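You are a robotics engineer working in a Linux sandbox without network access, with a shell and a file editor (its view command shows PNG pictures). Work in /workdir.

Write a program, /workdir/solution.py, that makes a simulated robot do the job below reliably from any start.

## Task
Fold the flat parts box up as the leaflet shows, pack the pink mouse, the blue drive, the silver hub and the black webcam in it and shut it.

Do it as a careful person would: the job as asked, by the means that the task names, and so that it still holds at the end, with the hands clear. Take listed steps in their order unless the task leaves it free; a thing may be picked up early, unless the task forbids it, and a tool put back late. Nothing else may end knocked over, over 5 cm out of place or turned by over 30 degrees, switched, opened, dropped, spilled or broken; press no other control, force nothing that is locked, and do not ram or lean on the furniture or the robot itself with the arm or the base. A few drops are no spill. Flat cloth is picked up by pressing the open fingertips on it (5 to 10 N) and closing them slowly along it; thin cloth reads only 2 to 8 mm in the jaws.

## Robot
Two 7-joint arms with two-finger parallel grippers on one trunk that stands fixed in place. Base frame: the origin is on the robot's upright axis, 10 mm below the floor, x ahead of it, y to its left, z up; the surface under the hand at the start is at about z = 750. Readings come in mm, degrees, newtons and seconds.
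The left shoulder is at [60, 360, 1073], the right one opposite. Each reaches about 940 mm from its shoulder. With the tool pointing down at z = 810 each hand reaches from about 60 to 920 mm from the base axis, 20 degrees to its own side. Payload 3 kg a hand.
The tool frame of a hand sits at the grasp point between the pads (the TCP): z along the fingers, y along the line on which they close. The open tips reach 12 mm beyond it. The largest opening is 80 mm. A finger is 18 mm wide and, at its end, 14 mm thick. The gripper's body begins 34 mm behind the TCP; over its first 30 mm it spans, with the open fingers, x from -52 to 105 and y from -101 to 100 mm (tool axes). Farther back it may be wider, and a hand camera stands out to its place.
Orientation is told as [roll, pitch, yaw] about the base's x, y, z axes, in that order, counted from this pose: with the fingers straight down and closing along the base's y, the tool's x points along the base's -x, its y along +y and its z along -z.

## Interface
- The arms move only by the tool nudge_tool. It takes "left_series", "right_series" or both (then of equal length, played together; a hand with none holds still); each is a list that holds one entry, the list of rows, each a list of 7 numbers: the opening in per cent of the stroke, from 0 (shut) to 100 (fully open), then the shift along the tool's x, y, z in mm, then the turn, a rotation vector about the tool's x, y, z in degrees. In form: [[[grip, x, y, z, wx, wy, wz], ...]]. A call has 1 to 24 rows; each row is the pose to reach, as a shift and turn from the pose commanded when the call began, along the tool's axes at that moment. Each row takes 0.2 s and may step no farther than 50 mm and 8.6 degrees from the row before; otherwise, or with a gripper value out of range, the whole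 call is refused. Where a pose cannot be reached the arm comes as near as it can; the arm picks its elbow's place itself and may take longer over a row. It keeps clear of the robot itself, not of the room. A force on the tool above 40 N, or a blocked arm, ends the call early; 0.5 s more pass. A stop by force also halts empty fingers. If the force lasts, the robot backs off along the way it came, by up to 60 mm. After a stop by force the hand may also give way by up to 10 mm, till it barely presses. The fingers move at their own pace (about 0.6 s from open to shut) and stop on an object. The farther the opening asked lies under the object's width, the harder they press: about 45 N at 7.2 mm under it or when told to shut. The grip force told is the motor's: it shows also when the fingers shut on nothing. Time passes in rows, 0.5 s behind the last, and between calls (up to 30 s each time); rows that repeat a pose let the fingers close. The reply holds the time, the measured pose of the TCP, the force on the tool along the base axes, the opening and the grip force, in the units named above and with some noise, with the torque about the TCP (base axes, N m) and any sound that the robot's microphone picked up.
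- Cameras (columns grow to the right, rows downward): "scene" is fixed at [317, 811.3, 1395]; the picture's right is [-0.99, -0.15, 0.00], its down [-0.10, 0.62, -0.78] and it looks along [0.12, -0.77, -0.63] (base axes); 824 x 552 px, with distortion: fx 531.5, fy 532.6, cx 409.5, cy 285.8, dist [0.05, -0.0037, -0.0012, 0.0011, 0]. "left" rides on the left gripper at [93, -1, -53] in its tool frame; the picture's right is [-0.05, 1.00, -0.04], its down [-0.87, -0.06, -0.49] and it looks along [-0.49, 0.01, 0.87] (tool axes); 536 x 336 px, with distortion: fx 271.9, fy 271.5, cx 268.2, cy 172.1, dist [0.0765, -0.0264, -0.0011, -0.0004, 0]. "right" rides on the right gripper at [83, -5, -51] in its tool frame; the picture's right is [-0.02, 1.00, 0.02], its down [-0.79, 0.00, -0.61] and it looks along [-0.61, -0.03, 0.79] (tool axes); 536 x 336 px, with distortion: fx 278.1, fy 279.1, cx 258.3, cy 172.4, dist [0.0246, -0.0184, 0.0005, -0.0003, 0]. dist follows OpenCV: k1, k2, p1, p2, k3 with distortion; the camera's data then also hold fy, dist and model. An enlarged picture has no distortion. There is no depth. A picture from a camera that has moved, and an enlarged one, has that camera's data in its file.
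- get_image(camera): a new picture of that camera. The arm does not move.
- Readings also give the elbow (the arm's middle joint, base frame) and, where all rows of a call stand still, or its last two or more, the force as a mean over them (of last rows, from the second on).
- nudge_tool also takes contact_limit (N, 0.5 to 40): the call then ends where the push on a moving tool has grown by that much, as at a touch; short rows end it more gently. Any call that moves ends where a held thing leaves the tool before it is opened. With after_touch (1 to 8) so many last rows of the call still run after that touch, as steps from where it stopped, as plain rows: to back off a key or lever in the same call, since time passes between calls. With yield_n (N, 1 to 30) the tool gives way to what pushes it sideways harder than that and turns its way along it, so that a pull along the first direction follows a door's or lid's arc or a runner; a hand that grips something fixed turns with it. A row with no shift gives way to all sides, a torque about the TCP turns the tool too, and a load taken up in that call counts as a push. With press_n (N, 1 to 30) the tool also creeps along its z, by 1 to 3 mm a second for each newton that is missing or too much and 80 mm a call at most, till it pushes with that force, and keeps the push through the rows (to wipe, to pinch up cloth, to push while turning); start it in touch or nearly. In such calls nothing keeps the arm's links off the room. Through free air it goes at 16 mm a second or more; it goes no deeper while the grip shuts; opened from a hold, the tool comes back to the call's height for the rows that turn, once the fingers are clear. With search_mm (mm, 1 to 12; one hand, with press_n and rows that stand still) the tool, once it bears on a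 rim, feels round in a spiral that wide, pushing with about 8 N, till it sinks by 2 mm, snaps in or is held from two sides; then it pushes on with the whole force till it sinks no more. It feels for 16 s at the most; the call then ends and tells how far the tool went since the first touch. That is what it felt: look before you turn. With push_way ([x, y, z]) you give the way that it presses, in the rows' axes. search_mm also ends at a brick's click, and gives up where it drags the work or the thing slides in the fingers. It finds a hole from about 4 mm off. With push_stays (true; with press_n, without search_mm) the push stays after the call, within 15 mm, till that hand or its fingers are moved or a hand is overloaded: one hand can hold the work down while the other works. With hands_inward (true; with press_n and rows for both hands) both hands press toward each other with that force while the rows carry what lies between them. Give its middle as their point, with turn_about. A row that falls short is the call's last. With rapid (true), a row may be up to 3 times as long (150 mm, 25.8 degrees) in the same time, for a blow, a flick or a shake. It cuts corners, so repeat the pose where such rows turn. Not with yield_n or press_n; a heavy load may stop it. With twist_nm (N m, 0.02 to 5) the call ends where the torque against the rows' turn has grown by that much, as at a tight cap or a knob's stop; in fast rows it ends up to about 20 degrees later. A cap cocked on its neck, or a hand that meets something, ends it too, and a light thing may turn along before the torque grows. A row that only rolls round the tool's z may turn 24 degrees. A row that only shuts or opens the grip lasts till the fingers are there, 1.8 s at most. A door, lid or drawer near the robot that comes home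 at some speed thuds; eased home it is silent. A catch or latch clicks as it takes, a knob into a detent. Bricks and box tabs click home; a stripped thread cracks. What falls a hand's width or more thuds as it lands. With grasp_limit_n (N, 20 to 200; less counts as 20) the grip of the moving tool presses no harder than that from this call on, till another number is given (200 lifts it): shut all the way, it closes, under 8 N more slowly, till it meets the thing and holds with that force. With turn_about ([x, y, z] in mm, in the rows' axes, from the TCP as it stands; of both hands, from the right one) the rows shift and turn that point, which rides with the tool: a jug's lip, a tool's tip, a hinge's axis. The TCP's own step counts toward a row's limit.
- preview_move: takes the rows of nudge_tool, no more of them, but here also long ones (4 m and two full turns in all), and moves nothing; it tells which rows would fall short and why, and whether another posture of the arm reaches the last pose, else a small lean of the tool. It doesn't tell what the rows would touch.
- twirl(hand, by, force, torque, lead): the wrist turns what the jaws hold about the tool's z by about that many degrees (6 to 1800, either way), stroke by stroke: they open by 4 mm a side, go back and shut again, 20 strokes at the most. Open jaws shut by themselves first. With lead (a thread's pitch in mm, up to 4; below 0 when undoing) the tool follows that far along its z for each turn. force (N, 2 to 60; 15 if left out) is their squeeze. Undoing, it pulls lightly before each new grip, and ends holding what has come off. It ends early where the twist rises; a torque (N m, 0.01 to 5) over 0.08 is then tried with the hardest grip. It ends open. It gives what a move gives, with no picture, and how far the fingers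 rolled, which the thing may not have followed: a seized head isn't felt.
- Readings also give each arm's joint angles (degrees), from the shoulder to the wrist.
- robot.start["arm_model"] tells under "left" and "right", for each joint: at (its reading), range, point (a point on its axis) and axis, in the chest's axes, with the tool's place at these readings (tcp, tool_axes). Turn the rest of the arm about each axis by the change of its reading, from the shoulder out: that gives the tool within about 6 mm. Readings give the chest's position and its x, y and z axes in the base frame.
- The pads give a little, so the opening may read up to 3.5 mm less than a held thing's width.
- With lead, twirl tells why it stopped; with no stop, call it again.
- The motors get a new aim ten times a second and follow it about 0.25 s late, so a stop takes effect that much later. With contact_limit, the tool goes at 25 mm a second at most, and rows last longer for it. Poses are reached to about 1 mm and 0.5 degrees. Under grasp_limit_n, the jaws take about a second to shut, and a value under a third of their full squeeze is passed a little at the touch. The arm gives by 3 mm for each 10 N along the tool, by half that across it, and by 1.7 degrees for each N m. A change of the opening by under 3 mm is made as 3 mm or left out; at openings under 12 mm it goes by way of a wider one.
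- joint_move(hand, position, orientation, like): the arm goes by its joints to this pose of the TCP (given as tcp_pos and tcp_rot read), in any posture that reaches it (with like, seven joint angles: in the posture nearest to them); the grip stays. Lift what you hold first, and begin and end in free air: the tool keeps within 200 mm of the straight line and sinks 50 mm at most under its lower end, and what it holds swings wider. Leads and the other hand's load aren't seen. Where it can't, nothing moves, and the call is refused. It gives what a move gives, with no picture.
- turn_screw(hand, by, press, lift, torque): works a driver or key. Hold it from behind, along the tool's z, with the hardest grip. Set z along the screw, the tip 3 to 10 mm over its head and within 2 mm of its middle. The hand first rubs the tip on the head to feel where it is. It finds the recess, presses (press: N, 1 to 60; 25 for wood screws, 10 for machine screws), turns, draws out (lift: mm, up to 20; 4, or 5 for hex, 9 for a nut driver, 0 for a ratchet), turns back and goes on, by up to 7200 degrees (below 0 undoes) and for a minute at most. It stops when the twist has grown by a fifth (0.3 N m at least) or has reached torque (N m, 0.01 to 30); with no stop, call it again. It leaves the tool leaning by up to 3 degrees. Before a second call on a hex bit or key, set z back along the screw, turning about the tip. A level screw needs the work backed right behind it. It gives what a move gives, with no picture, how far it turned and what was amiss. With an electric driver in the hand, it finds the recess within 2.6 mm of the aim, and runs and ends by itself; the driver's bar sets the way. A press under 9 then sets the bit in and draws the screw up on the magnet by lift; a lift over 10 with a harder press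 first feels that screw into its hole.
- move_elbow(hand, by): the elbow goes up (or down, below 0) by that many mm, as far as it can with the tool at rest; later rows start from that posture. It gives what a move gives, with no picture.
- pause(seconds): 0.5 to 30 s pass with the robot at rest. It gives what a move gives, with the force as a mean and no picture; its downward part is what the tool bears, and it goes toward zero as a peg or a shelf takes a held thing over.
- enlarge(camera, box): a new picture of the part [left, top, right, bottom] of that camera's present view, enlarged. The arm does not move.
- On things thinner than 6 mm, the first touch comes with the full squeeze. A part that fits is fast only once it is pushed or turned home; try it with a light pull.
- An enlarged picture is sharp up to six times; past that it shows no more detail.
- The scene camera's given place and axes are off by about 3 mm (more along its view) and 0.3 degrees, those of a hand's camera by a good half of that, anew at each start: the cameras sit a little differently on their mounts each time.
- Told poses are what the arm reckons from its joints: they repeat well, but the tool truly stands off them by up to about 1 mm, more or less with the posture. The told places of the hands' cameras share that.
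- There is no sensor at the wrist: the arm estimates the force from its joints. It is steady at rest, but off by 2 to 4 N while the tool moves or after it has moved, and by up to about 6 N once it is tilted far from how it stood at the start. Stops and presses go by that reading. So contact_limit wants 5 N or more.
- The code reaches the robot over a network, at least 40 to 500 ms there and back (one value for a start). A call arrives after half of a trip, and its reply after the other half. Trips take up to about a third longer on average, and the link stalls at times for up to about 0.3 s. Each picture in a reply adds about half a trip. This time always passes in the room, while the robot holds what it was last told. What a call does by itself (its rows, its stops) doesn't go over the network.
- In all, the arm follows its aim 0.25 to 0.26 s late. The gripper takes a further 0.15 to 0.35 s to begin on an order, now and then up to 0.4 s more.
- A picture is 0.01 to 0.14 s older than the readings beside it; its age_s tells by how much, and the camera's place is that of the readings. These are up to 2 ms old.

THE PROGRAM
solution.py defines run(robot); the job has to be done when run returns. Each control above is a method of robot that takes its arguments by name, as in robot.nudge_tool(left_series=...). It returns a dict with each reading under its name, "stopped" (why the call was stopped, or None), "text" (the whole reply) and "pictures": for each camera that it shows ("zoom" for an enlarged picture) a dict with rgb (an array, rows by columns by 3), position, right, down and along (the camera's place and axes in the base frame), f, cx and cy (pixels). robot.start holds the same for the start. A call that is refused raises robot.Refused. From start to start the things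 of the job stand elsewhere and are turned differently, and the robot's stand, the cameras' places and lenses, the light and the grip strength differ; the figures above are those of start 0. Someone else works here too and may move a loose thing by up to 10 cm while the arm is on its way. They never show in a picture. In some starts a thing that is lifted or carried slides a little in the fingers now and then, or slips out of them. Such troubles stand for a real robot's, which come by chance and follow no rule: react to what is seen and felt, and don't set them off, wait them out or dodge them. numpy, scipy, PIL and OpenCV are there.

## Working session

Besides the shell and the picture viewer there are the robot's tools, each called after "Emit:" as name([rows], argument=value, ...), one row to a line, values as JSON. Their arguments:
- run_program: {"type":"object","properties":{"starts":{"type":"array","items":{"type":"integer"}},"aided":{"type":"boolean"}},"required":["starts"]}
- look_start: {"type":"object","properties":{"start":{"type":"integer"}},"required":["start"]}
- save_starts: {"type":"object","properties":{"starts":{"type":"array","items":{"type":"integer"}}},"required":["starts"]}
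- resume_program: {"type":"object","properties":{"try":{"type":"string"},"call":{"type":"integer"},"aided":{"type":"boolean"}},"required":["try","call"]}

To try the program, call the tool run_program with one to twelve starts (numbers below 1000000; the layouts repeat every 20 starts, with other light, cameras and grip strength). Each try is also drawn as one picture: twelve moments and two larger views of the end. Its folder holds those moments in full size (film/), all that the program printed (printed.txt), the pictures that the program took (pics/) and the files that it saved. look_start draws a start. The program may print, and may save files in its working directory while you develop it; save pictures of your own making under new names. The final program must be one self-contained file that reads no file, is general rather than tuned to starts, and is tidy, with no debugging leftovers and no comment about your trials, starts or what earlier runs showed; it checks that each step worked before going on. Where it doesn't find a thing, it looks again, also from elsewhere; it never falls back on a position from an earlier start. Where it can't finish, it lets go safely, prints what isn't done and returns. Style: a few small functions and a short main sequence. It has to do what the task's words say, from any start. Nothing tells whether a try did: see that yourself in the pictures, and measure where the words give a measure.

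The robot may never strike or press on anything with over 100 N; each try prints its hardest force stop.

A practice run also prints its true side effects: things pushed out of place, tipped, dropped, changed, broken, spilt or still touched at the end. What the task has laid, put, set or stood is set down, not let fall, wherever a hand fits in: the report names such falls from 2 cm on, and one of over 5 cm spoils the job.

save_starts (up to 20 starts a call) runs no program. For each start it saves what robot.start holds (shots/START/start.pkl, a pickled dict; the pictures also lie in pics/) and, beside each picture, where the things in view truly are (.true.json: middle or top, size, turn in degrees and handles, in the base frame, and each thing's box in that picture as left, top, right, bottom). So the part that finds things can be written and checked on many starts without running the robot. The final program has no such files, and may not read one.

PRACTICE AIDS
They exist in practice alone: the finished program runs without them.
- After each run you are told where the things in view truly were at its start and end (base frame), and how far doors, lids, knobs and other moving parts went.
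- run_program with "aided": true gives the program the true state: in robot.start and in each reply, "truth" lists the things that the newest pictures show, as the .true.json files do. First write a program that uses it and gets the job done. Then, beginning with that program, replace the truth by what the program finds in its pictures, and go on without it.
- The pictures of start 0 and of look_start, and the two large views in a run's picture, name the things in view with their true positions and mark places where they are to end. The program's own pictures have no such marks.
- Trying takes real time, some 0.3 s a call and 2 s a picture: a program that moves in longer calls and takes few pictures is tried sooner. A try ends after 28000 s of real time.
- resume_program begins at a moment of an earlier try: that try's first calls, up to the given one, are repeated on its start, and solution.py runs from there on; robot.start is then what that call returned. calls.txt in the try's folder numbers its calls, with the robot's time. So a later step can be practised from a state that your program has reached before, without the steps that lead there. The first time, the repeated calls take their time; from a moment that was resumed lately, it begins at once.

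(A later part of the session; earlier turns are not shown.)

```bash
cd /workdir && cat src/40_plan.py src/45_sight.py
```

```text
# ---------------------------------------------------------------- keeping clear

LEAFLET_HALF, LEAFLET_HEIGHT, LEAFLET_SLOPE = 210.0, 265.0, 62.0
ARM_MARGIN, LEAFLET_MARGIN, AMPLE = 22.0, 6.0, 20.0
VIEW_HEIGHT = 230.0
SWIVELS = vec(0, -30, 30, -55, 55)

# A way to do something: poses to go through, the card's edges at each of them (or at all of
# them), and what else tells this way from the others.
Way = namedtuple("Way", "arm poses card how", defaults=(None, None))


class Cell:
    """The two arms and what is known about the table."""

    def __init__(self, robot):
        self.robot, self.reply = robot, robot.start
        self.box = Frame((0, 0, 745))             # the plain table frame until the box is found
        self.angles = dict.fromkeys(PANELS, 0.0)  # how far each panel is folded
        self.leaflet = Frame((1e4, 0, 0))         # the middle of its foot, with x pointing into it
        self.things = {}                          # frames of the loose things
        self.table = None                         # on its near edge, with x pointing into it
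        self.arms = self.left, self.right = Arm(self, "left"), Arm(self, "right")

    def other(self, arm):
        return self.right if arm is self.left else self.left


def leaflet_distance(cell, points):
    x, y, z = np.moveaxis(cell.leaflet.to_local(points), -1, 0)
    cos, sin, _ = heading(LEAFLET_SLOPE)
    face = np.maximum.reduce([z * cos - x * sin, z - LEAFLET_HEIGHT, -x])
    beside = np.abs(y) - LEAFLET_HALF
    return np.where(beside > 0, np.hypot(np.maximum(face, 0), beside), face)


def room(cell, arm, q, others):
    """For rows of joint angles, the mm to spare from the leaflet, the table, the arm's own
    foot and the other arm in those postures."""
    (centres, radii), (theirs, their_radii) = arm.balls(q), cell.other(arm).balls(others)
    apart = np.min([(cdist(centres.reshape(-1, 3), balls) - their_radii).min(1) for balls in theirs], 0)
    spare = [leaflet_distance(cell, centres) - radii - LEAFLET_MARGIN,
             2 * (centres[:, 3:22, 2] - radii[3:22] - cell.box.origin[2]),
             apart.reshape(len(centres), -1) - radii - ARM_MARGIN]
    spare += [norm(centres[:, 15:] - centres[:, [k]]) - radii[15:] - radii[k] - 10 for k in range(5)]
    return np.min([part.min(1) for part in spare], 0)


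def roomy(cell, arm, pose, swivel):
    """The pose or, where it is too tight for a move by the joints, one beside it."""
    shifts = square_grid(80, 40).reshape(-1, 3)
    q, spare = arm.solve([shifted(pose, by) for by in shifts], swivel)
    spare = np.minimum(room(cell, arm, q, cell.other(arm).joints()), 10 * spare)
    return shifted(pose, shifts[np.argmax(spare.clip(max=AMPLE) - norm(shifts) / 40)])


def travel(cell, arm, pose, swivel=0.0):
    """Take the hand through free air to the pose: by the joints, and in tight places straight."""
    if room(cell, arm, arm.joints(), cell.other(arm).joints()) < AMPLE:
        arm.move(roomy(cell, arm, arm.aim, arm.joints()[2]))
    swing_to(cell, arm, roomy(cell, arm, pose, swivel), swivel)
    if norm(arm.aim.p - pose.p) > 1:
        arm.move(pose._replace(gap=arm.aim.gap), settle=1)


def swing_to(cell, arm, pose, swivel):
    """Go to the pose by the joints, by a detour if the direct way is tight."""
    start, end = arm.joints(), arm.solve([pose], swivel)[0][0]
    lowest = cell.box.origin[2] + min(arm.aim.p[2], pose.p[2]) - 12

    def spare_along(a, b):
        t = np.linspace(0, 1, 13)[:, None, None]
        path = (a * (1 - t) + b * t).reshape(-1, 7)
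        return np.minimum(room(cell, arm, path, cell.other(arm).joints()),
                          2 * (arm.links(path)[2][:, 2] - lowest)).reshape(13, -1)

    direct = spare_along(start, end)
    enough = min(direct[0, 0], direct[-1, 0], AMPLE) - 3
    if direct.min() < enough:
        detours = [Pose(p + vec(dx, -arm.sign * dy, dz) @ cell.box.R, cell.box.R.T @ R, pose.gap)
                   for p, R in product((arm.aim.p, pose.p), arm.links(np.linspace(start, end, 5))[3])
                   for dx, dy, dz in product((-80, 0, 80), (0, 70, 160), (20, 110))]
        via, spare = arm.solve(detours)
        spare = np.min([spare_along(start, via).min(0), spare_along(via, end).min(0), 3 * spare], 0)
        best = np.argmax(np.minimum(spare, enough) - (norm(via - start) + norm(via - end)) / 200)
        if max(spare[best], direct.min()) < min(enough, -8):
            raise Trouble(f"the {arm.name} arm has no clear way")
        if spare[best] > direct.min():
            arm.jump(detours[best], via[best])
    arm.jump(pose, end)


def safe_height(cell):
    """The height at which the fingertips pass over the card and see it well."""
    return standing_edges(cell.angles)[:, 2].max(initial=70) + 40


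def rise(cell, arm, height=None):
    """Lift the fingertips straight up to a safe height."""
    missing = (height or safe_height(cell)) - tip_of(arm.measured())[2]
    if missing > 3:
        arm.back_off(UP * missing)


def let_go(cell, arm):
    if arm.aim.gap < 32:
        arm.grip(max(32, arm.measured().gap + 8))
    while arm.read("grip_force") > 2 and arm.aim.gap < OPEN:
        arm.grip(min(arm.aim.gap + 12, OPEN))
    rise(cell, arm)


def withdraw(cell):
    """Open and lift both hands, whatever they were doing."""
    for arm in cell.arms[::-1]:
        with suppress(Trouble):
            let_go(cell, arm)


def described(step, *arguments):
    return ": ".join([step.__name__.replace("_", " "), *arguments])


def attempt(cell, step, *arguments, tries=5):
    """Do the step; where it goes wrong, take the hands off and begin it again."""
    for remaining in reversed(range(tries)):
        try:
            return step(cell, *arguments)
        except Trouble as trouble:
            print(f"{described(step, *arguments)} failed: {trouble}")
            withdraw(cell)
            if not remaining:
                raise


def overhead(cell, arm, x, y, height):
    """The pose over a place in the base frame, with the camera looking away from the robot."""
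    return tips(cell.box.to_local((x, y, cell.box.origin[2] + height)), tool(180 - cell.box.yaw),
                arm.aim.gap)


def parking(cell, arm):
    return overhead(cell, arm, 440, -arm.sign * 520, 280)


def stand_by(cell, arm):
    """Take the arm to its own side, out of the other one's way."""
    if norm(parking(cell, arm).p - arm.aim.p) > 30:
        rise(cell, arm)
        travel(cell, arm, parking(cell, arm))


def hovering(cell, pose):
    return shifted(pose, UP * max(0, safe_height(cell) - tip_of(pose)[2]))


def upright(pose, height=0):
    """The pose with the fingers straight down over the same point, at least that high."""
    x, y, z = tip_of(pose)
    return tips(vec(x, y, max(z, height)), tool(azimuth(pose.R[:, 0])), pose.gap)


def rate(cell, way, alone, things, helper):
    """How well the arm goes that way (-inf: not at all), with the best swivel of its elbow and
    the pose to begin from."""
    arm, other, above = way.arm, cell.other(way.arm), hovering(cell, way.poses[0])
    others = other.solve([parking(cell, other)])[0] if alone else other.joints()
    path = [upright(above, VIEW_HEIGHT), upright(above)] * alone + [above, *way.poses]
    q, spare = arm.solve(path * len(SWIVELS), np.repeat(SWIVELS, len(path)))
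    spare = np.minimum(room(cell, arm, q, others), 3 * (spare - 2)).reshape(len(SWIVELS), -1).min(1)
    q = q.reshape(len(SWIVELS), -1, 7)
    spare = np.minimum(spare.clip(max=AMPLE), 85 - np.abs(np.diff(q, axis=1)).max((1, 2)))
    cards = way.card or [standing_edges(cell.angles)]
    for k in np.flatnonzero(spare > -8):
        spare[k] = min(spare[k], 4 * min(map(arm.clearance, way.poses, q[k, -len(way.poses):],
                                             cycle(cards), cycle([things]))))
    scores = np.where(spare > -8, spare - np.abs(SWIVELS) / 12, -np.inf)
    if helper:
        theirs, _ = other.solve([hovering(cell, helper[0]), *helper])
        scores += np.minimum(room(cell, arm, q[:, -len(way.poses)], theirs[0]),
                             room(cell, arm, q[:, -1], theirs[1:])).clip(max=5)
    return scores.max(), SWIVELS[np.argmax(scores)], path[0]


def reach(cell, ways, alone=True, touching=None, helper=()):
    """Choose one of the ways, of equal ones the first, and take its hand over its first pose.
    Unless the other hand is needed where it is, that one makes room. Helper tells poses that
    the other hand is to take while this one stays at the way's end."""
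    things = cell.box.to_local(thing_points(cell, but=touching))
    if touching:
        walls = (standing_edges(cell.angles) + square_grid(4, 8)[:, :, None]).reshape(-1, 3)
        things = np.vstack([things, walls, walls * (1, 1, 0.25)])
    scores, swivels, begins = zip(*[rate(cell, way, alone, things, helper) for way in ways])
    for k in np.argsort(np.linspace(0, 8, len(ways)) - scores)[:np.isfinite(scores).sum()]:
        if alone:
            stand_by(cell, cell.other(ways[k].arm))
        rise(cell, ways[k].arm)
        with suppress(Trouble):
            travel(cell, ways[k].arm, begins[k], swivels[k])
            return ways[k]
    raise Trouble("no hand finds room")


def descend(cell, arm, pose, **options):
    """Come down to the pose from over it, with the fingers set before."""
    arm.move(hovering(cell, pose))
    arm.grip(pose.gap)
    arm.move(shifted(pose, UP * 25), step=20, **options)
    arm.move(pose, step=8, **options)


# ---------------------------------------------------------------- pictures

CARD_BROWN = 0.22
MOUNT_SPREAD = vec(1, 1, 2, 0.12, 0.12, 0.12, 0.5)


class View:
    """A picture of a hand's camera, without distortion, and where it was taken from."""

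    def __init__(self, arm):
        picture = arm.robot.get_image(camera=arm.name)["pictures"][arm.name]
        self.arm = arm
        self.K = vec((picture["f"], 0, picture["cx"]),
                     (0, picture.get("fy", picture["f"]), picture["cy"]), (0, 0, 1))
        self.told = Frame(picture["position"],
                          R=vec(picture["right"], picture["down"], picture["along"]).T)
        self.mount(arm.mount)
        rgb, dist = np.float32(picture["rgb"]), np.float32(picture.get("dist", np.zeros(5)))
        self.colour = np.log(cv2.undistort(cv2.GaussianBlur(rgb, (0, 0), 1), self.K, dist) + 6)
        self.seen = np.uint8(cv2.undistort(np.ones(rgb.shape[:2]), self.K, dist) > 0.99)
        self.mask_robot()
        if arm.white is None:
            arm.white = self.table_colour()

    def mask_robot(self):
        hand, other = self.arm.cell.box.place(self.arm.measured()), self.arm.cell.other(self.arm)
        for sign in (-1, 1):
            finger = [(x, sign * (hand.gap / 2 + y), z) for x in (-14, 14)
                      for y, z in ((-4, 16), (18, 16), (31, -30), (-4, -30))]
            pixels = np.int32(self.project(hand.p + finger @ hand.R.T))
            cv2.fillConvexPoly(self.seen, cv2.convexHull(pixels), 0)
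        centres, radii = other.balls(other.joints())
        centres = self.camera.to_local(centres[0])
        grazing = np.sqrt(np.maximum(norm(centres) ** 2 - (radii + 6) ** 2, 1))
        self.seen[(self.rays @ centres.T > grazing).any(2)] = 0

    def table_colour(self):
        table = (650, 0, self.arm.cell.box.origin[2]) + square_grid(220, 5) * (1, 2, 1)
        colours = np.dstack([self.sample(part * self.seen, table) for part in cv2.split(self.colour)])
        return np.median(colours[(np.ptp(colours, axis=2) < 0.25) & (colours[..., 1] > 4)], 0)

    def mount(self, error):
        """Correct the camera's told place by a shift and a turn along its own axes."""
        self.camera = Frame(self.told.to_base(error[:3]), R=self.told.R @ turn(error[3:6], 1))

    def project(self, points):
        rays = self.camera.to_local(points) @ self.K.T
        return rays[..., :2] / np.maximum(rays[..., 2:], 1)

    def sample(self, layer, points, outside=0):
        rows_columns = np.moveaxis(self.project(points), -1, 0)[::-1]
        return ndimage.map_coordinates(layer, rows_columns, float, order=1, cval=outside)

    @cached_property
    def rays(self):
        """The direction of each pixel in the camera's axes."""
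        rays = np.dstack([*np.indices(self.seen.shape)[::-1], np.ones(self.seen.shape)])
        rays = rays @ np.linalg.inv(self.K).T
        return rays / norm(rays)[..., None]

    @cached_property
    def tint(self):
        """Brightness, red over green and green over blue, as logarithms against the table."""
        red, green, blue = np.moveaxis(self.colour - self.arm.white, -1, 0)
        return green, red - green, green - blue

    @cached_property
    def card(self):
        """1 where the picture shows card, -1 where it shows something else, 0 where nothing."""
        _, reddish, yellowish = self.tint
        brown = reddish + yellowish - 2 * np.maximum(reddish - yellowish - 0.1, 0)
        return np.where(cv2.medianBlur(np.float32(brown), 5) > CARD_BROWN, 1, -1) * self.seen

    @cached_property
    def off_card(self):
        """The signed distance in pixels from the edge of the card."""
        outside, inside = (ndimage.distance_transform_edt(part) for part in (self.card < 1, self.card > -1))
        return cv2.GaussianBlur(outside - inside + self.card / 2, (0, 0), 1)


def covered(eye, outlines, points):
    """Which points lie, seen from the eye, within one of the convex outlines."""
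    within = np.zeros(len(points), bool)
    for rays in (corners - eye for corners in outlines):
        walls = np.cross(rays, np.roll(rays, -1, 0))
        within |= ((points - eye) @ walls.T * (walls @ rays.mean(0)) > 0).all(1)
    return within


def silhouette(eye, outlines, spacing):
    """Points on the silhouette of the outlines, as mixtures of their corners, and the ways
    outward from them."""
    corners, mixtures, ways = np.vstack(outlines), [], []
    for own in np.split(np.eye(len(corners)), np.cumsum(list(map(len, outlines[:-1])))):
        for a, b in zip(own, np.roll(own, -1, 0)):
            edge, spoke = (b - a) @ corners, (a - own.mean(0)) @ corners
            way, count = spoke - edge * (spoke @ edge) / (edge @ edge), int(norm(edge) / spacing) + 1
            mixtures += [a + (b - a) * (k + 0.5) / count for k in range(count)]
            ways += [way / norm(way)] * count
    points, ways = mixtures @ corners, np.array(ways)
    free = ~(covered(eye, outlines, points + 0.2 * ways) | covered(eye, outlines, points + 6 * ways))
    return np.array(mixtures)[free], ways[free]


def search(views, outlines, frame, reach, swing):
    """The place within that reach and swing where the outlines best match the card in view."""
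    rims = [silhouette(frame.to_local(view.camera.origin), outlines, 25) for view in views]
    while reach > 4:
        steps, band = np.linspace(-reach, reach, 31 if reach > 40 else 9), np.clip(reach / 2, 4, 14)
        shifts = vec(*product(steps, steps, [0]))
        yaws = np.linspace(-swing, swing, max(7, int(swing / 6) * 2 + 1))
        scores = -np.add.outer(np.abs(yaws) * 3, norm(shifts)) / 1000
        for (k, yaw), (view, (mixtures, ways)) in product(enumerate(yaws), zip(views, rims)):
            points = mixtures @ np.vstack(outlines)
            inner, outer = (view.sample(view.card, frame.moved(0, 0, yaw).to_base(points + by * ways)
                                        + shifts[:, None]) for by in (-band, band))
            scores[k] += (np.maximum(inner, 0) * np.maximum(-outer, 0) + np.minimum(inner, 0) / 2).sum(1)
        k, n = np.unravel_index(scores.argmax(), scores.shape)
        frame = frame.moved(*shifts[n, :2], yaws[k])
        reach, swing = 1.3 * (steps[1] - steps[0]), 1.3 * (yaws[1] - yaws[0])
    return frame


def misfit(view, outlines, frame):
    """A function that tells, for outlines and a frame near the given ones, by how many pixels
    the points of the silhouette miss the card's edge."""
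    def points(shape, place):
        return mixtures @ place.to_base(np.vstack(shape))

    mixtures, _ = silhouette(frame.to_local(view.camera.origin), outlines, 5)
    well_seen = cv2.erode(view.seen, np.ones((13, 13)), borderValue=0)
    mixtures = mixtures[view.sample(well_seen, points(outlines, frame)) > 0.5]
    return lambda *near: view.sample(view.off_card, points(*near), 9) - view.arm.mount[6]


def locate(views, outlines, frame, reach, swing):
    """The frame nearby that fits best, and the share of the silhouette that then fits."""
    frame = search(views, outlines, frame, reach, swing)
    misses = [misfit(view, outlines, frame) for view in views]
    result = least_squares(
        lambda x: np.concatenate([x / (8, 8, 3), *[miss(outlines, frame.moved(*x)) for miss in misses]]),
        np.zeros(3), loss="cauchy")
    return frame.moved(*result.x), np.sum(np.abs(result.fun[3:]) < 2 + reach / 60) / max(len(result.fun), 60)


def coverage(view, outlines, frame):
    """The pixels of card, less the other pixels, within the outlines."""
    within = np.zeros_like(view.seen)
    for corners in outlines:
        cv2.fillConvexPoly(within, np.int32(8 * view.project(frame.to_base(corners))), 1, shift=3)
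    return view.card[within > 0].sum()


def gauge(views, frame, angles, name, candidates):
    """Of these angles for a crease, the one that the pictures speak for."""
    def merit(angle):
        outlines = faces({**angles, name: angle})
        return sum(coverage(view, outlines, frame) for view in views) - 3 * abs(angle - angles[name])

    return max([angles[name], *candidates], key=merit)


def refine(views, frame, angles, names):
    """The box's frame and those crease angles fitted finely, and the share that then fits."""
    def changed(x):
        return {**angles, **{name: angles[name] + by for name, by in zip(names, x[3:])}}

    def residuals(x):
        outlines = faces(changed(x))
        return np.concatenate([x / spread, *[miss(outlines, frame.moved(*x[:3])) for miss in misses]])

    misses, spread = [misfit(view, faces(angles), frame) for view in views], [8, 8, 3] + [3] * len(names)
    result = least_squares(residuals, np.zeros(len(spread)), loss="cauchy", ftol=1e-3, max_nfev=25)
    return frame.moved(*result.x[:3]), changed(result.x), np.mean(np.abs(result.fun) < 2)


def match_box(views, frame, angles, loose):
    """Fit the box to the views from a place and crease angles that are about right, except for
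    those of the loose panels."""
    def fit_from(place):
        guess = dict(angles)
        for name in loose:
            guess[name] = gauge(views, place, guess, name, range(-44 if "ear" in name else 0, 98, 4))
        for name in free:
            nearby = guess[name] + vec(-14, -8, -3, 3, 8, 14)
            guess[name] = min(gauge(views, place, guess, name, nearby), 98)
        return refine(views, *refine(views, place, guess, free)[:2], free)

    free = [name for name in (COVER if angles["inner wall"] else PANELS) if angles[name] or name in loose]
    return max(map(fit_from, (frame, search(views, faces(angles), frame, 40, 8))), key=lambda fit: fit[2])


def calibrate(cell, views):
    """Fit the flat blank's place and both cameras' mounts to pictures from several sides."""
    blank = faces({})
    misses = [misfit(view, blank, cell.box) for view in views]

    def residuals(x):
        cell.left.mount, cell.right.mount = mounts = x[3:].reshape(2, -1)
        for view in views:
            view.mount(view.arm.mount)
        return np.concatenate([*mounts / MOUNT_SPREAD, *[miss(blank, cell.box.moved(*x[:3])) for miss in misses]])

    x = np.zeros(17)
    for loss in ("soft_l1", "cauchy"):
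        x = least_squares(residuals, x, loss=loss, max_nfev=40).x
    if np.mean(np.abs(residuals(x)) < 2) < 0.7:
        raise Trouble("the blank's pictures do not agree")
    cell.box = cell.box.moved(*x[:3])
```

```bash
cd /workdir && cat src/46_things.py src/50_look.py
```

```text
# ---------------------------------------------------------------- the loose things

# A kind of thing: its usual size, the level at which its looks are matched, how much a pixel is
# like it, its shape within a window (half sizes), and its place in the box.
Kind = namedtuple("Kind", "size level likeness shape window place")
THINGS = {
    "pink mouse": Kind(
        vec(92, 54, 31), 14, lambda view: 3 * (view.tint[1] - view.tint[2]) - 0.3,
        lambda x, y: np.hypot(x / 46, y / 27) < 1, (58, 39), Frame((-50, -20, CARD), 133)),
    "blue drive": Kind(
        vec(75, 45, 17), 9, lambda view: ndimage.binary_fill_holes(view.tint[1] + view.tint[2] < -0.26),
        lambda x, y: (x < 40) & (y < 24), (52, 35), Frame((-21, 48, CARD), 0)),
    "silver hub": Kind(  # known by its row of four dark ports
        vec(88, 30, 18), 18, lambda view: 1.5 * ndimage.black_tophat(view.colour[..., 0], 15),
        lambda x, y: (x < 36) & (np.abs(x % 19 - 9.5) < 3.5) & (y < 7), (40, 12),
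        Frame((56, 24, CARD), 117)),
    "black webcam": Kind(
        vec(72, 31, 26), 13, lambda view: -2 * (view.colour - view.arm.white).max(2) - 0.9,
        lambda x, y: (x < 39) & (y < 16), (54, 32), Frame((21, -25, CARD), 134)),
}
LIKE_ENOUGH = 0.75


def thing_points(cell, but=None):
    """Points on the tops of the loose things."""
    grid = square_grid(1, 0.25) * 0.54 + 1.08 * UP
    tops = [frame.to_base(grid * THINGS[name].size) for name, frame in cell.things.items() if name != but]
    return np.reshape(tops, (-1, 3))


def spot(view, name, around, reach):
    """How well the thing matches the picture within that reach of a point, and where it does."""
    kind, grid, patch = THINGS[name], around + square_grid(reach + 60, 2), square_grid(60, 2)
    likeness = view.sample(np.clip(kind.likeness(view), 0.0, 1.0) * (view.card < 0), grid + UP * kind.level)
    blobs, _ = ndimage.label(likeness > 0.3)
    too_long = [False] + [max(blobs[part].shape) > 75 for part in ndimage.find_objects(blobs)]
    likeness[np.array(too_long)[blobs]] = 0
    ripple = np.indices(likeness.shape).sum(0) % 2 * 0.06  # keeps faint marks from matching
    picture, best = np.float32(ndimage.gaussian_filter(likeness, 1) + ripple), (0, None)
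    for yaw in range(0, 180, 3):
        x, y, _ = np.moveaxis(np.abs(Frame((0, 0, 0), yaw).to_local(patch)), -1, 0)
        window = np.float32((x < kind.window[0]) & (y < kind.window[1]))
        pattern = ndimage.gaussian_filter(np.float32(kind.shape(x, y)), 1.2)
        scores = cv2.matchTemplate(picture, pattern, cv2.TM_CCOEFF_NORMED, mask=window)
        _, score, _, (column, row) = cv2.minMaxLoc(scores)
        if score > best[0]:
            best = score, Frame(grid[row + len(patch) // 2, column + len(patch) // 2], yaw)
    return best


# ---------------------------------------------------------------- looking

LOOKOUTS = [(350, -200), (350, 200), (560, -150), (560, 200), (400, -20), (420, -380)]
LOOKOUT_HEIGHT = 330
LEAFLET_DRAWINGS = [  # its brown drawings, as (along the foot, up the slope)
    [(156, 45), (104, 89), (44, 60), (98, 17)], [(-75, 80), (-128, 80), (-128, 17), (-75, 17)],
    [(-106, 135), (-147, 170), (-198, 147), (-157, 114)]]


def lookouts(cell):
    """Pictures of the table from one place after another."""
    for x, y in LOOKOUTS:
        arm = cell.left if y > 0 else cell.right
        reach(cell, [Way(arm, [overhead(cell, arm, x, y, LOOKOUT_HEIGHT)])])
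        yield View(arm)


def find_outlines(name, views, outlines, guess, swing):
    """Look for the outlines in more and more of the views."""
    seen = [next(views)]
    for view in views:
        seen.append(view)
        frame, share = locate(seen, outlines, guess, 260, swing)
        if share > 0.5:
            return frame
    raise Trouble(f"the {name} is nowhere to be seen")


def find_box(cell, views):
    guess = Frame((540, 150, cell.box.origin[2]))
    cell.box = find_outlines("box", views, faces(cell.angles), guess, 90)


def find_leaflet(cell, views):
    cos, sin, _ = heading(LEAFLET_SLOPE)
    drawings = [vec(*[(up * cos, y, up * sin) for y, up in corners]) for corners in LEAFLET_DRAWINGS]
    cell.leaflet = find_outlines("leaflet", views, drawings, Frame((780, 100, cell.box.origin[2])), 40)


def find_thing(cell, name, views):
    for view in views:
        score, frame = spot(view, name, vec(580, 0, cell.box.origin[2]), 420)
        if score > LIKE_ENOUGH and leaflet_distance(cell, frame.origin + UP * 20) > 0:
            cell.things[name] = frame
            return
    raise Trouble(f"the {name} is nowhere to be seen")


def track(cell, name, views):
    """Find the thing again in the views; failing that, from elsewhere. Tells whether they show it."""
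    last = cell.things[name]
    for view in views:
        score, frame = spot(view, name, last.origin, 120)
        if score > LIKE_ENOUGH:
            cell.things[name] = Frame(frame.origin, last.yaw + half_turns_off(frame.yaw - last.yaw))
            return True
    find_thing(cell, name, lookouts(cell))
    return False


def find_table_edge(cell, views):
    """The line on the robot's side of the box that has table on one side and not on the other."""
    def tints(view, points):
        return np.dstack([view.sample(np.where(view.seen, part, np.nan), points, np.nan)
                          for part in view.tint]) / (0.25, 0.06, 0.06)

    def scores(yaw):
        lines = middles[:, None] + np.outer(np.arange(-450, 450, 8), heading(yaw + 90))
        for view in views:
            inner, outer = (np.mean([tints(view, lines + side * by * heading(yaw)) for by in (4, 8)], 0)
                            for side in (1, -1))
            telling = (norm(inner) < 1.3) & (outer[..., 1:].sum(2) < 4)
            yield np.where(telling, np.clip(norm(inner - outer) - 0.4, 0, 0.6), 0).sum(1)

    middles = cell.box.origin - np.outer(np.arange(80, cell.box.origin[0] - 230, 4), X)
    yaws = np.arange(-24, 25)
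    k, n = np.unravel_index(np.argmax([sum(scores(yaw)) for yaw in yaws]), (len(yaws), len(middles)))
    cell.table = Frame(middles[n], yaws[k])


def feel_table(cell):
    """Find the table's height by touching the blank."""
    arm, (near,), *_ = reach(cell, [Way(cell.left, [tips(UP * 24, tool(camera), 40)])
                                    for camera in (90, 180)])
    arm.move(near, step=20)
    arm.lower(-14, step=1.7)
    arm.press(-UP, 9, settle=15)
    if arm.force()[2] < 5:
        raise Trouble("the table is not to be felt")
    cell.box = cell.box.moved(0, 0, 0, tip_of(arm.measured())[2] - CARD)


def views_of_blank(cell):
    for arm, middle, cameras in ((cell.left, (0, 60, 230), (0, 90, 180, -90)),
                                 (cell.right, (0, -20, 230), (180, -90, 0))):
        for camera in cameras:
            with suppress(Trouble):
                reach(cell, [Way(arm, [tips(middle + back * heading(camera), tool(camera), OPEN)])
                             for back in (80, 0)])
                yield View(arm)


def survey(cell):
    """Find the blank, the leaflet and the things."""
    for arm in cell.arms:
        rise(cell, arm, LOOKOUT_HEIGHT)
    views = iter(tee(lookouts(cell), 5 + len(THINGS)))
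    find_box(cell, next(views))
    find_leaflet(cell, next(views))
    feel_table(cell)
    find_box(cell, next(views))
    find_leaflet(cell, next(views))
    around = [*islice(next(views), 2), *views_of_blank(cell)]
    calibrate(cell, around)
    find_table_edge(cell, around)
    for name in THINGS:
        find_thing(cell, name, next(views))


def views_over(cell, way):
    """Pictures from high over the way's first pose, where the hand is, and from nearer to it."""
    high = View(way.arm)
    way.arm.move(upright(hovering(cell, way.poses[0])), settle=1)
    return [View(way.arm), high]


def look(cell, views, *loose):
    """Find the box again in the views, with its crease angles; failing that, from elsewhere.
    Tells whether it is about where it was expected."""
    expected = cell.box
    frame, angles, share = match_box(views, expected, cell.angles, loose)
    if share < 0.55:
        find_box(cell, lookouts(cell))
        return False
    cell.box, cell.angles = frame, angles
    return expected.distance(frame, 150) < 20


def approach(cell, ways, *loose, helper=()):
    """Like reach, with a look at the box from over the first pose."""
    for _ in range(4):
        way = reach(cell, ways, helper=helper)
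        if look(cell, views_over(cell, way), *loose):
            return way
    raise Trouble("the box is not where it seemed")


def confirm(cell, arm, name, least):
    """See that the panel stays folded by at least that angle."""
    panel = PANELS[name]
    middle = folded(name, cell.angles).mean(0) * (1, 1, 0) + UP * safe_height(cell)
    ways = [Way(hand, [tips(middle, tool(panel.outward + by), OPEN)])
            for hand, by in product((arm, cell.other(arm)), (90, -90))]
    approach(cell, ways, name)
    if cell.angles[name] < least:
        raise Trouble(f"the {name} springs back")
```

```bash
cd /workdir && cat src/62_tray.py
```

```text
# ---------------------------------------------------------------- making the tray

# For each work: a good x, y and yaw of the box, and places of a wrist (arm, x, y) with the least
# and the greatest distance that they may have from its shoulder.
WORK = {
    "tray": (vec(530, 150, -2), [("left", -140, 90, 310, 750), ("left", -330, -80, 200, 750),
                                 ("left", 100, -180, 300, 780), ("right", 150, -90, 300, 845),
                                 ("right", -250, -80, 200, 720)]),
    "lid": (vec(540, 150, -14), [("left", -100, 215, 335, 750), ("left", 100, -170, 300, 760),
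                                 ("left", -214, 378, 290, 772), ("left", 214, 378, 290, 772),
                                 ("right", 0, -70, 300, 750)]),
}
ASIDE = vec(-30, -40, 0)  # takes the right hand from the left side out from under the left arm


def sign_of(name):
    """1 for a panel on the right, -1 for one on the left."""
    return np.sign(PANELS[name].outline[0][0])


def tipped(name, angle):
    """The floor's frame when it is tipped up about that panel's crease."""
    panel = PANELS[name]
    frame = swung(heading(panel.outward) * panel.hinge + UP * CARD / 2, heading(panel.outward + 90), angle)
    return Frame(frame.origin + UP * angle / 27, R=frame.R)


def side_grip(name, y, camera, lean):
    """The pose that holds a side upright by its faces, leaning along it."""
    return tips(vec(PANELS[name].hinge * sign_of(name), y, 26), tool(camera, lean, 90), 0)


def over_wall(x, camera, y, z, lean, gap, side=None):
    """A pose at the front wall, leaning away from the box."""
    return tips(vec(x, y, z), tool(camera, lean, -90), gap, side)


def grip_card(arm, name):
    arm.grip(0, grasp_limit_n=FULL_GRIP)
    if arm.measured().gap < 1:
        raise Trouble(f"the {name} is not in the fingers")


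def take_hold(cell, way, name):
    """Grip the side or wall at the way's first pose. The hand follows the edge of a slanting side
    while its fingers bring that upright."""
    grip, (cos, sin, _) = way.poses[0], heading(np.clip(cell.angles[name], 35, 90))
    slanting = shifted(grip, (WALL - 9.5 / sin) * cos * heading(PANELS[name].outward) + WALL * (sin - 1) * UP)
    width = 19 * cos / sin + CARD
    descend(cell, way.arm, slanting._replace(gap=width + 32))
    way.arm.grip(width + 5, grasp_limit_n=FULL_GRIP)
    way.arm.move(grip, step=8)
    grip_card(way.arm, name)
    return way


def hold_down(cell, way, force):
    """Press on the card at the way's first pose, and keep pressing."""
    descend(cell, way.arm, way.poses[0])
    way.arm.press(-UP, force, settle=8, push_stays=True)


def at_left_edge(camera, angle, below):
    """The pose with the back of a finger on the left side and its tip that far below the edge."""
    lean = np.clip(angle / 4 - 4, -1, 15)
    cos, sin, _ = heading(max(angle, 90 - lean))
    edge = folded("left side", {"left side": angle}, (-146.5, -12, 0))
    return finger_back(edge + below * vec(cos, 0, -sin), tool(camera, lean, 180), 14, 0)


def rub_edge_up(cell, camera):
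    """Push on the flat side's edge and take it up by friction. Where the finger loses it, the
    blank is slid a little, as the table's edge may be in the way."""
    holder, arm = cell.arms
    poses = [at_left_edge(camera, angle, 0.7) for angle in (0, 8, 16, 24, 32, 45)]
    arm.move(shifted(poses[0], vec(-4.5, 0, 40)), shifted(poses[0], -4.5 * X), step=10)
    arm.move(shifted(poses[0], 2 * X), step=3)
    arm.press(X, 15, settle=6)
    arm.aim = poses[0]
    arm.press(X, 15, *poses[1:3], step=3)
    if arm.force()[0] > -5:
        arm.back_off(40 * UP, ASIDE)
        holder.drag(-10 * X)
        raise Trouble("the left side's edge slips off")
    arm.press(X, 13, *poses[3:5], step=3)
    arm.move(poses[5], step=4)
    arm.back_off(-35 * X)


def raise_left_side(cell):
    """The left hand holds the blank down while the right one pushes the side upright."""
    def pushing(camera):
        poses = [at_left_edge(camera, angle, 9) for angle in range(15, 140, 10)]
        coming = [shifted(poses[0], by - 14 * X) for by in (ASIDE + 36 * UP, 36 * UP, 0)]
        return Way(cell.right, coming + [shifted(pose, 2 * X) for pose in poses], how=camera)

    ways = [pushing(-90), pushing(90)]
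    holds = [Way(cell.left, [tips(vec(50, 12, CARD + lean / 10), tool(toward + flip, lean, toward), OPEN)])
             for toward, lean, flip in product((0, 30, 60), (15, 25), (0, 180))]
    hold_down(cell, approach(cell, holds, "left side", helper=ways[0].poses[1::2]), 22)
    arm, poses, _, camera = reach(cell, ways, alone=False)
    descend(cell, arm, poses[0])
    if cell.angles["left side"] < 13:
        rub_edge_up(cell, camera)
    arm.move(*poses[1:3], step=15, settle=2)
    arm.move(*poses[3:], step=5)
    arm.back_off(-50 * X, ASIDE)
    cell.angles["left side"] = sprung(128)
    withdraw(cell)
    confirm(cell, cell.left, "left side", 52)


def work_place(cell, work):
    """A place for the box that is on the table, clear of the rest, and in reach for that work."""
    box, outline, things = cell.box, edges(cell.angles, 25), thing_points(cell)[:, :2]
    support = vec((-128, -82, 0), (-128, 82, 0), (-80, 280, 0))
    elbow_room = along([(205, -130, 0), (205, 250, 0), (120, 340, 0)], 30)
    liked, needs = WORK[work]
    shoulders = vec(*[getattr(cell, need[0]).shoulder for need in needs])
    *wrists, nearest, farthest = vec(*[need[1:] for need in needs]).T

    def from_things(frame):
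        return cdist(frame.to_base(outline)[:, :2], things).min()

    def cost(shift):
        frame = box.moved(*shift)
        away = norm((frame.to_base(np.column_stack([*wrists, nearest * 0])) - shoulders)[:, :2])
        lacking = vec(-cell.table.to_local(frame.to_base(support))[:, 0].min(),
                      -leaflet_distance(cell, frame.to_base(elbow_room)).min(),
                      np.maximum(nearest - away, away - farthest).max(), 28 - from_things(frame),
                      8 - min(from_things(box.moved(*shift * t)) for t in (0.3, 0.65)))
        return (norm((vec(*frame.origin[:2], frame.yaw) - liked) * (1, 0.6, 4))
                + lacking.clip(0) @ (8, 8, 5, 12, 30))

    best = min(vec(*product(range(-120, 121, 20), range(-120, 161, 20), range(-66, 25, 6))), key=cost)
    return box.moved(*min(best + vec(*product((-7, 0, 7), (-7, 0, 7), (-2, 0, 2))), key=cost))


def place_box(cell, work):
    """Slide the box by a raised side to where the hands can do that work."""
    goal, card, ways = work_place(cell, work), standing_edges(cell.angles), []
    side = "right side" if cell.angles["right side"] > 45 else "left side"
    stages = [Frame(cell.box.to_local(goal.origin) * t + UP * z, (goal.yaw - cell.box.yaw) * t)
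              for t, z in ((0, 0), (0, 2), (0.33, 2), (0.67, 2), (1, 2), (1, 0))]
    for arm, y, camera in product(cell.arms, (45, 0), (90, -90)):
        grip = side_grip(side, y, camera, 0)
        ways.append(Way(arm, [stage.place(grip) for stage in stages],
                        [stage.to_base(card) for stage in stages]))
    arm, poses, *_ = take_hold(cell, approach(cell, ways), side)
    arm.move(*poses, step=12)
    cell.box = Frame(cell.box.to_base(stages[-1].origin), cell.box.yaw + stages[-1].yaw)
    let_go(cell, arm)


def raise_right_side(cell):
    """The left hand keeps the side on the table while the right one tips the floor up and back."""
    angles, hinge = np.linspace(0, 50, 8), -PANELS["left side"].hinge * X
    lifts = [tipped("right side", angle).to_base(hinge) - hinge for angle in angles]
    card = tipped("right side", 50).to_base(edges({"right side": 50, "left side": 40}))
    ways = [Way(cell.right, [shifted(side_grip("left side", -52, *how), lift) for lift in lifts])
            for how in product((-90, 90), (-15, 0, -28))]
    holds = [Way(cell.left, [tips(vec(122, 50, 4 + lean / 3), tool(camera, lean, camera + 90), 14)], [card])
             for camera, lean in product((0, 15, -15), (8, 17, 0))]
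    right, poses, *_ = take_hold(cell, approach(cell, ways, helper=holds[0].poses), "left side")
    hold_down(cell, reach(cell, holds, alone=False, helper=poses), 22)
    right.move(*poses, step=15)
    rise(cell, cell.left, 60)
    right.move(*poses[::-1], step=15)
    cell.angles["right side"] = sprung(50)
    withdraw(cell)
    confirm(cell, cell.left, "right side", 13)


def hold_side(cell, holder, helper, *loose):
    """Hold the side that leaves the other hand room for those poses."""
    side = "right side" if holder is cell.left else "left side"
    grips = [side_grip(side, *vec(48, camera, lean) * -holder.sign)
             for camera, lean in product((90, -90), (30, 15))]
    take_hold(cell, approach(cell, [Way(holder, [grip]) for grip in grips], *loose, helper=helper), side)


def flatten_side(cell, name):
    """Sweep the side over and press it down, so that it springs back to upright."""
    def sweeping(camera, angle):
        x, y, z = folded(name, {name: angle}, (143 * sign, 45 * sign, 0))
        lower, wider = vec(13, 3.5) * max(heading(angle)[0], 0)
        return tips(vec(x + (8 + wider) * sign, y, max(z - lower, 2)), tool(camera), 24)

    sign = sign_of(name)
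    holder, arm = cell.arms if sign < 0 else cell.arms[::-1]
    ways = [Way(arm, [sweeping(camera, angle) for angle in range(20, 141, 10)]) for camera in (180, 0)]
    hold_side(cell, holder, ways[0].poses[::3], name)
    poses, way = reach(cell, ways, alone=False).poses, vec(-0.37 * sign, 0, -0.93)
    descend(cell, arm, shifted(poses[0], 7 * sign * X))
    arm.move(*poses, step=6)
    for _ in range(6):
        arm.press(way, 29, settle=9)
        if tip_of(arm.measured())[2] < 19.5:
            break
        arm.move(shifted(arm.aim, -6 * way), step=4)
    arm.back_off(-20 * way, -35 * way)
    cell.angles.update({ear: -35 for ear in PANELS if PANELS[ear].parent == name}, **{name: 90})
    withdraw(cell)
    confirm(cell, cell.left, name, 78)


def ways_to_sweep(cell, arm, name):
    """Ways to push an ear round. On the side that is not held, the hand turns with the ear and
    pushes it near the floor, or that side would give way."""
    def pushing(lean, camera, angle):
        spot = sign_of(name) * (124 if held else 111), -arm.sign * 116, -11 if camera % 180 else -8
        R = tool(camera if held else camera + max(angle, 0), *lean)
        return tips(folded(name, {PANELS[name].parent: 90, name: angle}, spot), R, 0)

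    held, away = sign_of(name) == arm.sign, -90 * arm.sign
    angles = np.linspace(min(cell.angles[name], 40) - 42, 172, 20)
    leans = (0, 0), (14, away), (20, away - 45), (20, away + 45), (25, 0)
    return [Way(arm, [pushing(*how, angle) for angle in (*angles, *angles[angles > 65][::-1])])
            for how in product(leans, (away, 180, 0) if held else (180, 0))]


def fold_ear(cell, name):
    """One hand holds the box, the other pushes the ear nearly onto its side: it springs back to square."""
    holder, arm = cell.arms if "front" in name else cell.arms[::-1]
    ways = ways_to_sweep(cell, arm, name)
    hold_side(cell, holder, ways[0].poses[::3], name)
    poses = reach(cell, ways, alone=False).poses
    descend(cell, arm, poses[0])
    arm.move(*poses, step=10)
    cell.angles[name] = 90
    withdraw(cell)
    confirm(cell, cell.left, name, 60)


def ways_to_tip(cell, name, y, leans, angles):
    """Ways to fold a wall that lies on the table by tipping the floor up, held by its right side."""
    for angle, lean, camera in product(angles, leans, (90, -90)):
        grip, stages = side_grip("right side", y, camera, lean), np.linspace(0, angle, 8)
        yield Way(cell.left, [tipped(name, stage).place(grip) for stage in stages],
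                  [tipped(name, stage).to_base(edges({**cell.angles, name: stage})) for stage in stages])


def raise_front_wall(cell):
    """The right hand keeps the wall on the table while the left one tips the floor up and back."""
    holds = [Way(cell.right, [over_wall(x, -90, -118, 8, lean, 14)])
             for lean, x in product((23, 17, 12), (-14, 20, -45))]
    ways = list(ways_to_tip(cell, "front wall", 53, (32, 24), (55, 50)))
    left, poses, *_ = take_hold(cell, approach(cell, ways, helper=holds[0].poses), "right side")
    hold_down(cell, reach(cell, holds, alone=False, helper=poses), 14)
    left.move(*poses)
    cell.right.back_off(vec(0, -25, 20), vec(0, -55, 30))
    left.move(*poses[::-1])
    cell.angles["front wall"] = sprung(57)
    withdraw(cell)
    confirm(cell, left, "front wall", 14)


def rolling(x, camera, rest):
    """Poses that push the front wall up with the back of one finger, bend the inner wall over
    the ears with it, and bring both fingers down astride the double wall."""
    def pushing(wall, top, lean=25, gap=44):
        R, angles = tool(camera, lean, -90), {"front wall": wall, "wall top": top}
        edge, face = folded("inner wall", angles, [(x, -175, 0), (x, -165, 0)])
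        return finger_back(edge + 10 * R[:, 2] if wall < 65 else face, R, gap, 90)

    pushes = [pushing(*stage) for stage in (
        (rest, 0, 15, 16), (max(rest, 48), 0, 22, 30), (62, 2), (75, 4), (88, 10), (90, 35), (90, 60))]
    astride = [over_wall(x, camera, *stage) for stage in (
        (-89, 33, 25, 40, -90), (-85, 30, 15, 37, -90), (-84, 27, 0, 34, -90), (-68.5, 16, 0, 31))]
    return [shifted(pushes[0], -14 * Y), *pushes, *astride]


def rock_home(arm, x, camera):
    """Pinch the double wall and rock it, which draws the inner wall's tabs down into their slots."""
    arm.move(over_wall(x, camera, -70, 7, -10, 28), step=5)
    arm.move(over_wall(x, camera, -73, 7, -10, 0), step=4, settle=3)
    rocks = 0
    for lean in (-6, -2, 2, 6, *[0, -9] * 8):
        gap = arm.measured().gap
        arm.move(over_wall(x, camera, gap / 2 - 83, 8, lean, 0), step=4, settle=2)
        if rocks == 3:
            return
        rocks += lean == -9 and 2 * CARD < gap < 3.5 * CARD
    raise Trouble("the inner wall does not go home")


def roll_front_wall(cell):
    """Roll the inner wall over the ears and lock it."""
    hold_side(cell, cell.left, rolling(12, 180, 30)[-3:], "front wall")
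    card = [standing_edges({**cell.angles, "front wall": 0})]
    arm, poses, _, how = reach(cell, [Way(cell.right, rolling(*how, cell.angles["front wall"]), card, how)
                                      for how in product((12, -20), (180, 0))], alone=False)
    descend(cell, arm, poses[0])
    for pose in poses[1:]:
        arm.move(pose, step=5, grasp_limit_n=FULL_GRIP)
    let_go(cell, cell.left)
    stand_by(cell, cell.left)
    rock_home(arm, *how)
    cell.angles.update({"front wall": 90, "wall top": 90, "inner wall": 90})
    withdraw(cell)


def press_front_wall(cell):
    arm, (top,), *_ = approach(cell, [Way(cell.right, [tips(vec(0, -77, 50), tool(camera), OPEN)])
                                      for camera in (-90, 90)])
    descend(cell, arm, top)
    arm.move(shifted(top, -3 * UP), step=3)
    arm.press(-UP, 25, settle=12)
    rise(cell, arm)


def raise_back_wall(cell):
    """The lid's weight keeps the wall on the table while the tray is tipped up and back."""
    ways = list(ways_to_tip(cell, "back wall", -20, (-28, -22), (90, 80)))
    arm, poses, *_ = take_hold(cell, approach(cell, ways), "right side")
    arm.move(*poses, *poses[::-1])
    cell.angles["back wall"] = 25
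    let_go(cell, arm)
    confirm(cell, arm, "back wall", 12)
```

```bash
cd /workdir && cat src/64_lid.py src/70_pack.py
```

```text
# ---------------------------------------------------------------- the lid's wings and flap

LID_SLOPE = 55.0  # of the lid while its panels are gripped
# Where a panel is gripped, how far it is bent, and the lid's slope by then.
BENDS = {"right wing": ((123, 247), 88, 38), "left wing": ((-123, 247), 88, 38),
         "flap": ((0, 299), 116, 2)}


def ways_to_bend(cell, name):
    """Ways to lift the lid by that panel, grip the panel by its faces and turn it about its crease."""
    def holding(toward, camera, slope, angle, gap, short=0):
        flat = tool(toward + camera, 90, toward)
        R = panel_frame(name, {"back wall": max(slope, LID_SLOPE - angle), name: angle}).R @ flat
        point = vec(*spot, CARD / 2) + short * heading(toward)
        return tips(panel_frame(name, {"back wall": slope, name: angle}).to_base(point), R, gap)

    spot, bend, last_slope = BENDS[name]
    rest = cell.angles["back wall"]
    stages = [(rest, 0, 70, 35), *np.linspace((rest, 0, 70), (LID_SLOPE, 0, 12), 4),
              *np.linspace((LID_SLOPE, 0, 0), (last_slope, bend, 0), 9), (last_slope, 70, 0)]
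    cards = [standing_edges({**cell.angles, "back wall": slope, name: angle}) for slope, angle, *_ in stages]
    return [Way(cell.left, [holding(90 - slant * np.sign(spot[0]), camera, *stage) for stage in stages], cards)
            for slant, camera in product((30, 21), (90, -90))]


def bend_panel(cell, name):
    """The right hand holds the tray while the left one bends a panel of the lid."""
    grips = [Way(cell.right, [over_wall(0, camera, -78, 24, 0, 0)]) for camera in (0, 180)]
    take_hold(cell, approach(cell, grips, "back wall"), "front wall")
    arm, poses, *_ = reach(cell, ways_to_bend(cell, name), alone=False)
    descend(cell, arm, poses[0])
    arm.move(*poses[1:5], step=12)
    grip_card(arm, name)
    arm.move(*poses[5:], step=12)
    arm.grip(50)
    arm.back_off(-30 * arm.aim.R[:, 2])
    _, bend, last_slope = BENDS[name]
    cell.angles.update({name: sprung(bend), "back wall": min(cell.angles["back wall"], last_slope + 8)})
    withdraw(cell)
    confirm(cell, arm, name, sprung(bend) - 15)


def pinching(name, camera, gap, roll=None, height=1):
    """The pose with one fingertip, the anchor, on the lid and the other one at the wing. The hand
    rolls about the anchor as it shuts."""
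    outward, roll = PANELS[name].outward, roll or np.interp(gap, (22, 56), (26, 3))
    cos, sin, _ = heading(roll) * (FINGER + gap / 2)
    return tips(vec((47 + cos) * sign_of(name), 215, height + sin), tool(camera, -roll, outward), gap)


def anchored(arm, name, poses, force, rows):
    """Go through the poses, a few at a time, with the anchor pressed down. The box frame is eased
    sideways so that the table's friction takes a share of the pinch."""
    for first in range(0, len(poses), rows):
        arm.press(-UP, force, *poses[first:first + rows], push_stays=True, grasp_limit_n=20)
        box, excess = arm.cell.box, arm.force() * (1, 1, 0) - sign_of(name) * X * force / 5
        arm.cell.box = Frame(box.to_base(excess / 12), box.yaw)


def fold_wing(cell, name):
    """Pinch the bent wing nearly onto the lid: it springs back to square."""
    card = [standing_edges({**cell.angles, name: 0, "back wall": 0})]
    arm, _, _, camera = approach(cell, [Way(cell.left, [pinching(name, camera, gap) for gap in (68, 22)], card, camera)
                                        for camera in (90, -90)], name)
    poses = [pinching(name, camera, gap) for gap in np.arange(68, 5, -3.1)]
    descend(cell, arm, shifted(poses[0], 8 * UP))
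    arm.move(poses[0], step=3)
    anchored(arm, name, poses[:1] * 5, 14, 5)
    arm.aim = poses[0]
    anchored(arm, name, poses[1:], 16, 2)
    anchored(arm, name, [pinching(name, camera, gap, 26) for gap in range(10, 58, 4)], 12, 4)
    arm.back_off(20 * UP, step=6)
    cell.angles[name] = 90
    confirm(cell, arm, name, 82)


# ---------------------------------------------------------------- packing

GRIP_HEIGHT, CARRY_HEIGHT = 4.0, 62.0


def way_to_pack(cell, name, arm, grip, slack, swing):
    """Take the thing with that grip, the fingers that much wider than it, and carry it low to its
    place in the box, turning it by about that angle."""
    place, thing = THINGS[name].place, cell.things[name]
    start, yaw = cell.box.to_local(thing.origin), thing.yaw - cell.box.yaw
    swing += half_turns_off(place.yaw - yaw - swing)
    stages = [Frame((*(start + t * (place.origin - start))[:2], CARRY_HEIGHT), yaw + t * swing)
              for t in np.linspace(0, 1, 7)]
    first = Frame(start, yaw).place(grip)._replace(gap=min(THINGS[name].size[1] + slack, OPEN))
    return Way(arm, [first, *[stage.place(grip) for stage in stages]], how=(grip, slack, swing))


def approach_thing(cell, name):
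    """Take a hand over the thing, and aim anew at what its camera shows from there."""
    for _ in range(4):
        expected = cell.things[name]
        least = half_turns_off(THINGS[name].place.yaw + cell.box.yaw - expected.yaw)
        ways = [way_to_pack(cell, name, arm, tips(vec(off, 0, GRIP_HEIGHT), tool(camera), 0), slack, swing)
                for off, slack, swing, arm, camera in product(
                    (0, 14, -14), (22, 13), (least, least - np.copysign(180, least)), cell.arms[::-1], (0, 180))]
        way = reach(cell, ways, touching=name)
        if track(cell, name, views_over(cell, way)) and expected.distance(cell.things[name], 40) < 12:
            return way_to_pack(cell, name, way.arm, *way.how)
    raise Trouble(f"the {name} is not where it seemed")


def drag_clear(cell, name):
    """Slide the thing under the fingertips away from what stands too near it."""
    def over(cameras):
        top = cell.box.to_local(cell.things[name].origin) + UP * (WALL + 15)
        return [Way(arm, [tips(top, tool(camera), 0)]) for arm, camera in product(cell.arms, cameras)]

    def room_along(shift):
        return sum(cdist((own + t * shift)[:, :2], near[:, :2]).min(1).clip(max=35).sum() for t in (0.5, 1))

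    way = reach(cell, over((180, -90, 90)))
    if not track(cell, name, views_over(cell, way)):
        return
    own = cell.box.to_local(cell.things[name].to_base(square_grid(0.5, 0.25) * THINGS[name].size)).reshape(-1, 3)
    near = np.vstack([standing_edges(cell.angles), cell.box.to_local(thing_points(cell, but=name))])
    descend(cell, way.arm, over([azimuth(way.poses[0].R[:, 0])])[0].poses[0], contact_limit=10)
    way.arm.lower(GRIP_HEIGHT, step=2)
    way.arm.drag(max((26 * heading(angle) for angle in range(0, 360, 15)), key=room_along))


def grip_thing(arm, name):
    arm.grip(0, grasp_limit_n=25)
    if not 0.65 < arm.measured().gap / THINGS[name].size[1] < 1.2:
        raise Trouble(f"the {name} is not in the fingers")


def set_down(arm):
    """Lower what the hand holds till it stands, and open a little."""
    arm.lower(GRIP_HEIGHT + 2, step=4)
    arm.grip(arm.measured().gap + 6)


def misplacement(cell, name):
    """How far the thing is from its place in the box."""
    return norm((cell.box.to_local(cell.things[name].origin) - THINGS[name].place.origin)[:2])


def look_into_box(cell):
    """Find the box and what is in it."""
    nearest_first = sorted(cell.arms, key=lambda arm: norm(arm.aim.p))
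    ways = [Way(arm, [tips(UP * safe_height(cell) + 40 * heading(camera), tool(camera), OPEN)])
            for arm, camera in product(nearest_first, (-90, 180, 0))]
    inside = [name for name, thing in cell.things.items() if norm(cell.box.to_local(thing.origin)) < 120]
    views = views_over(cell, reach(cell, ways))
    look(cell, views)
    for name in inside:
        track(cell, name, views)


def taken_along(thing, start, end):
    """Where a thing is on the table after the hand that holds it went from one pose to the other."""
    R = end.R @ start.R.T
    x, y, _ = end.p + R @ (thing.origin - start.p)
    return Frame((x, y, thing.origin[2]), thing.yaw + azimuth(R[:, 0]))


def carry_in(cell, name):
    try:
        arm, (grip, *carried), *_ = approach_thing(cell, name)
        descend(cell, arm, grip, contact_limit=10)
    except Trouble:
        drag_clear(cell, name)
        raise
    grip_thing(arm, name)
    try:
        arm.move(*carried, settle=1, loaded=True)
    finally:
        cell.things[name] = taken_along(cell.things[name], cell.box.place(grip), arm.commanded)
        grip_thing(arm, name)
        set_down(arm)


def pack(cell, name):
    try:
        carry_in(cell, name)
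    finally:
        withdraw(cell)
        look_into_box(cell)
    if misplacement(cell, name) > 14:
        raise Trouble(f"the {name} is not in its place")
```

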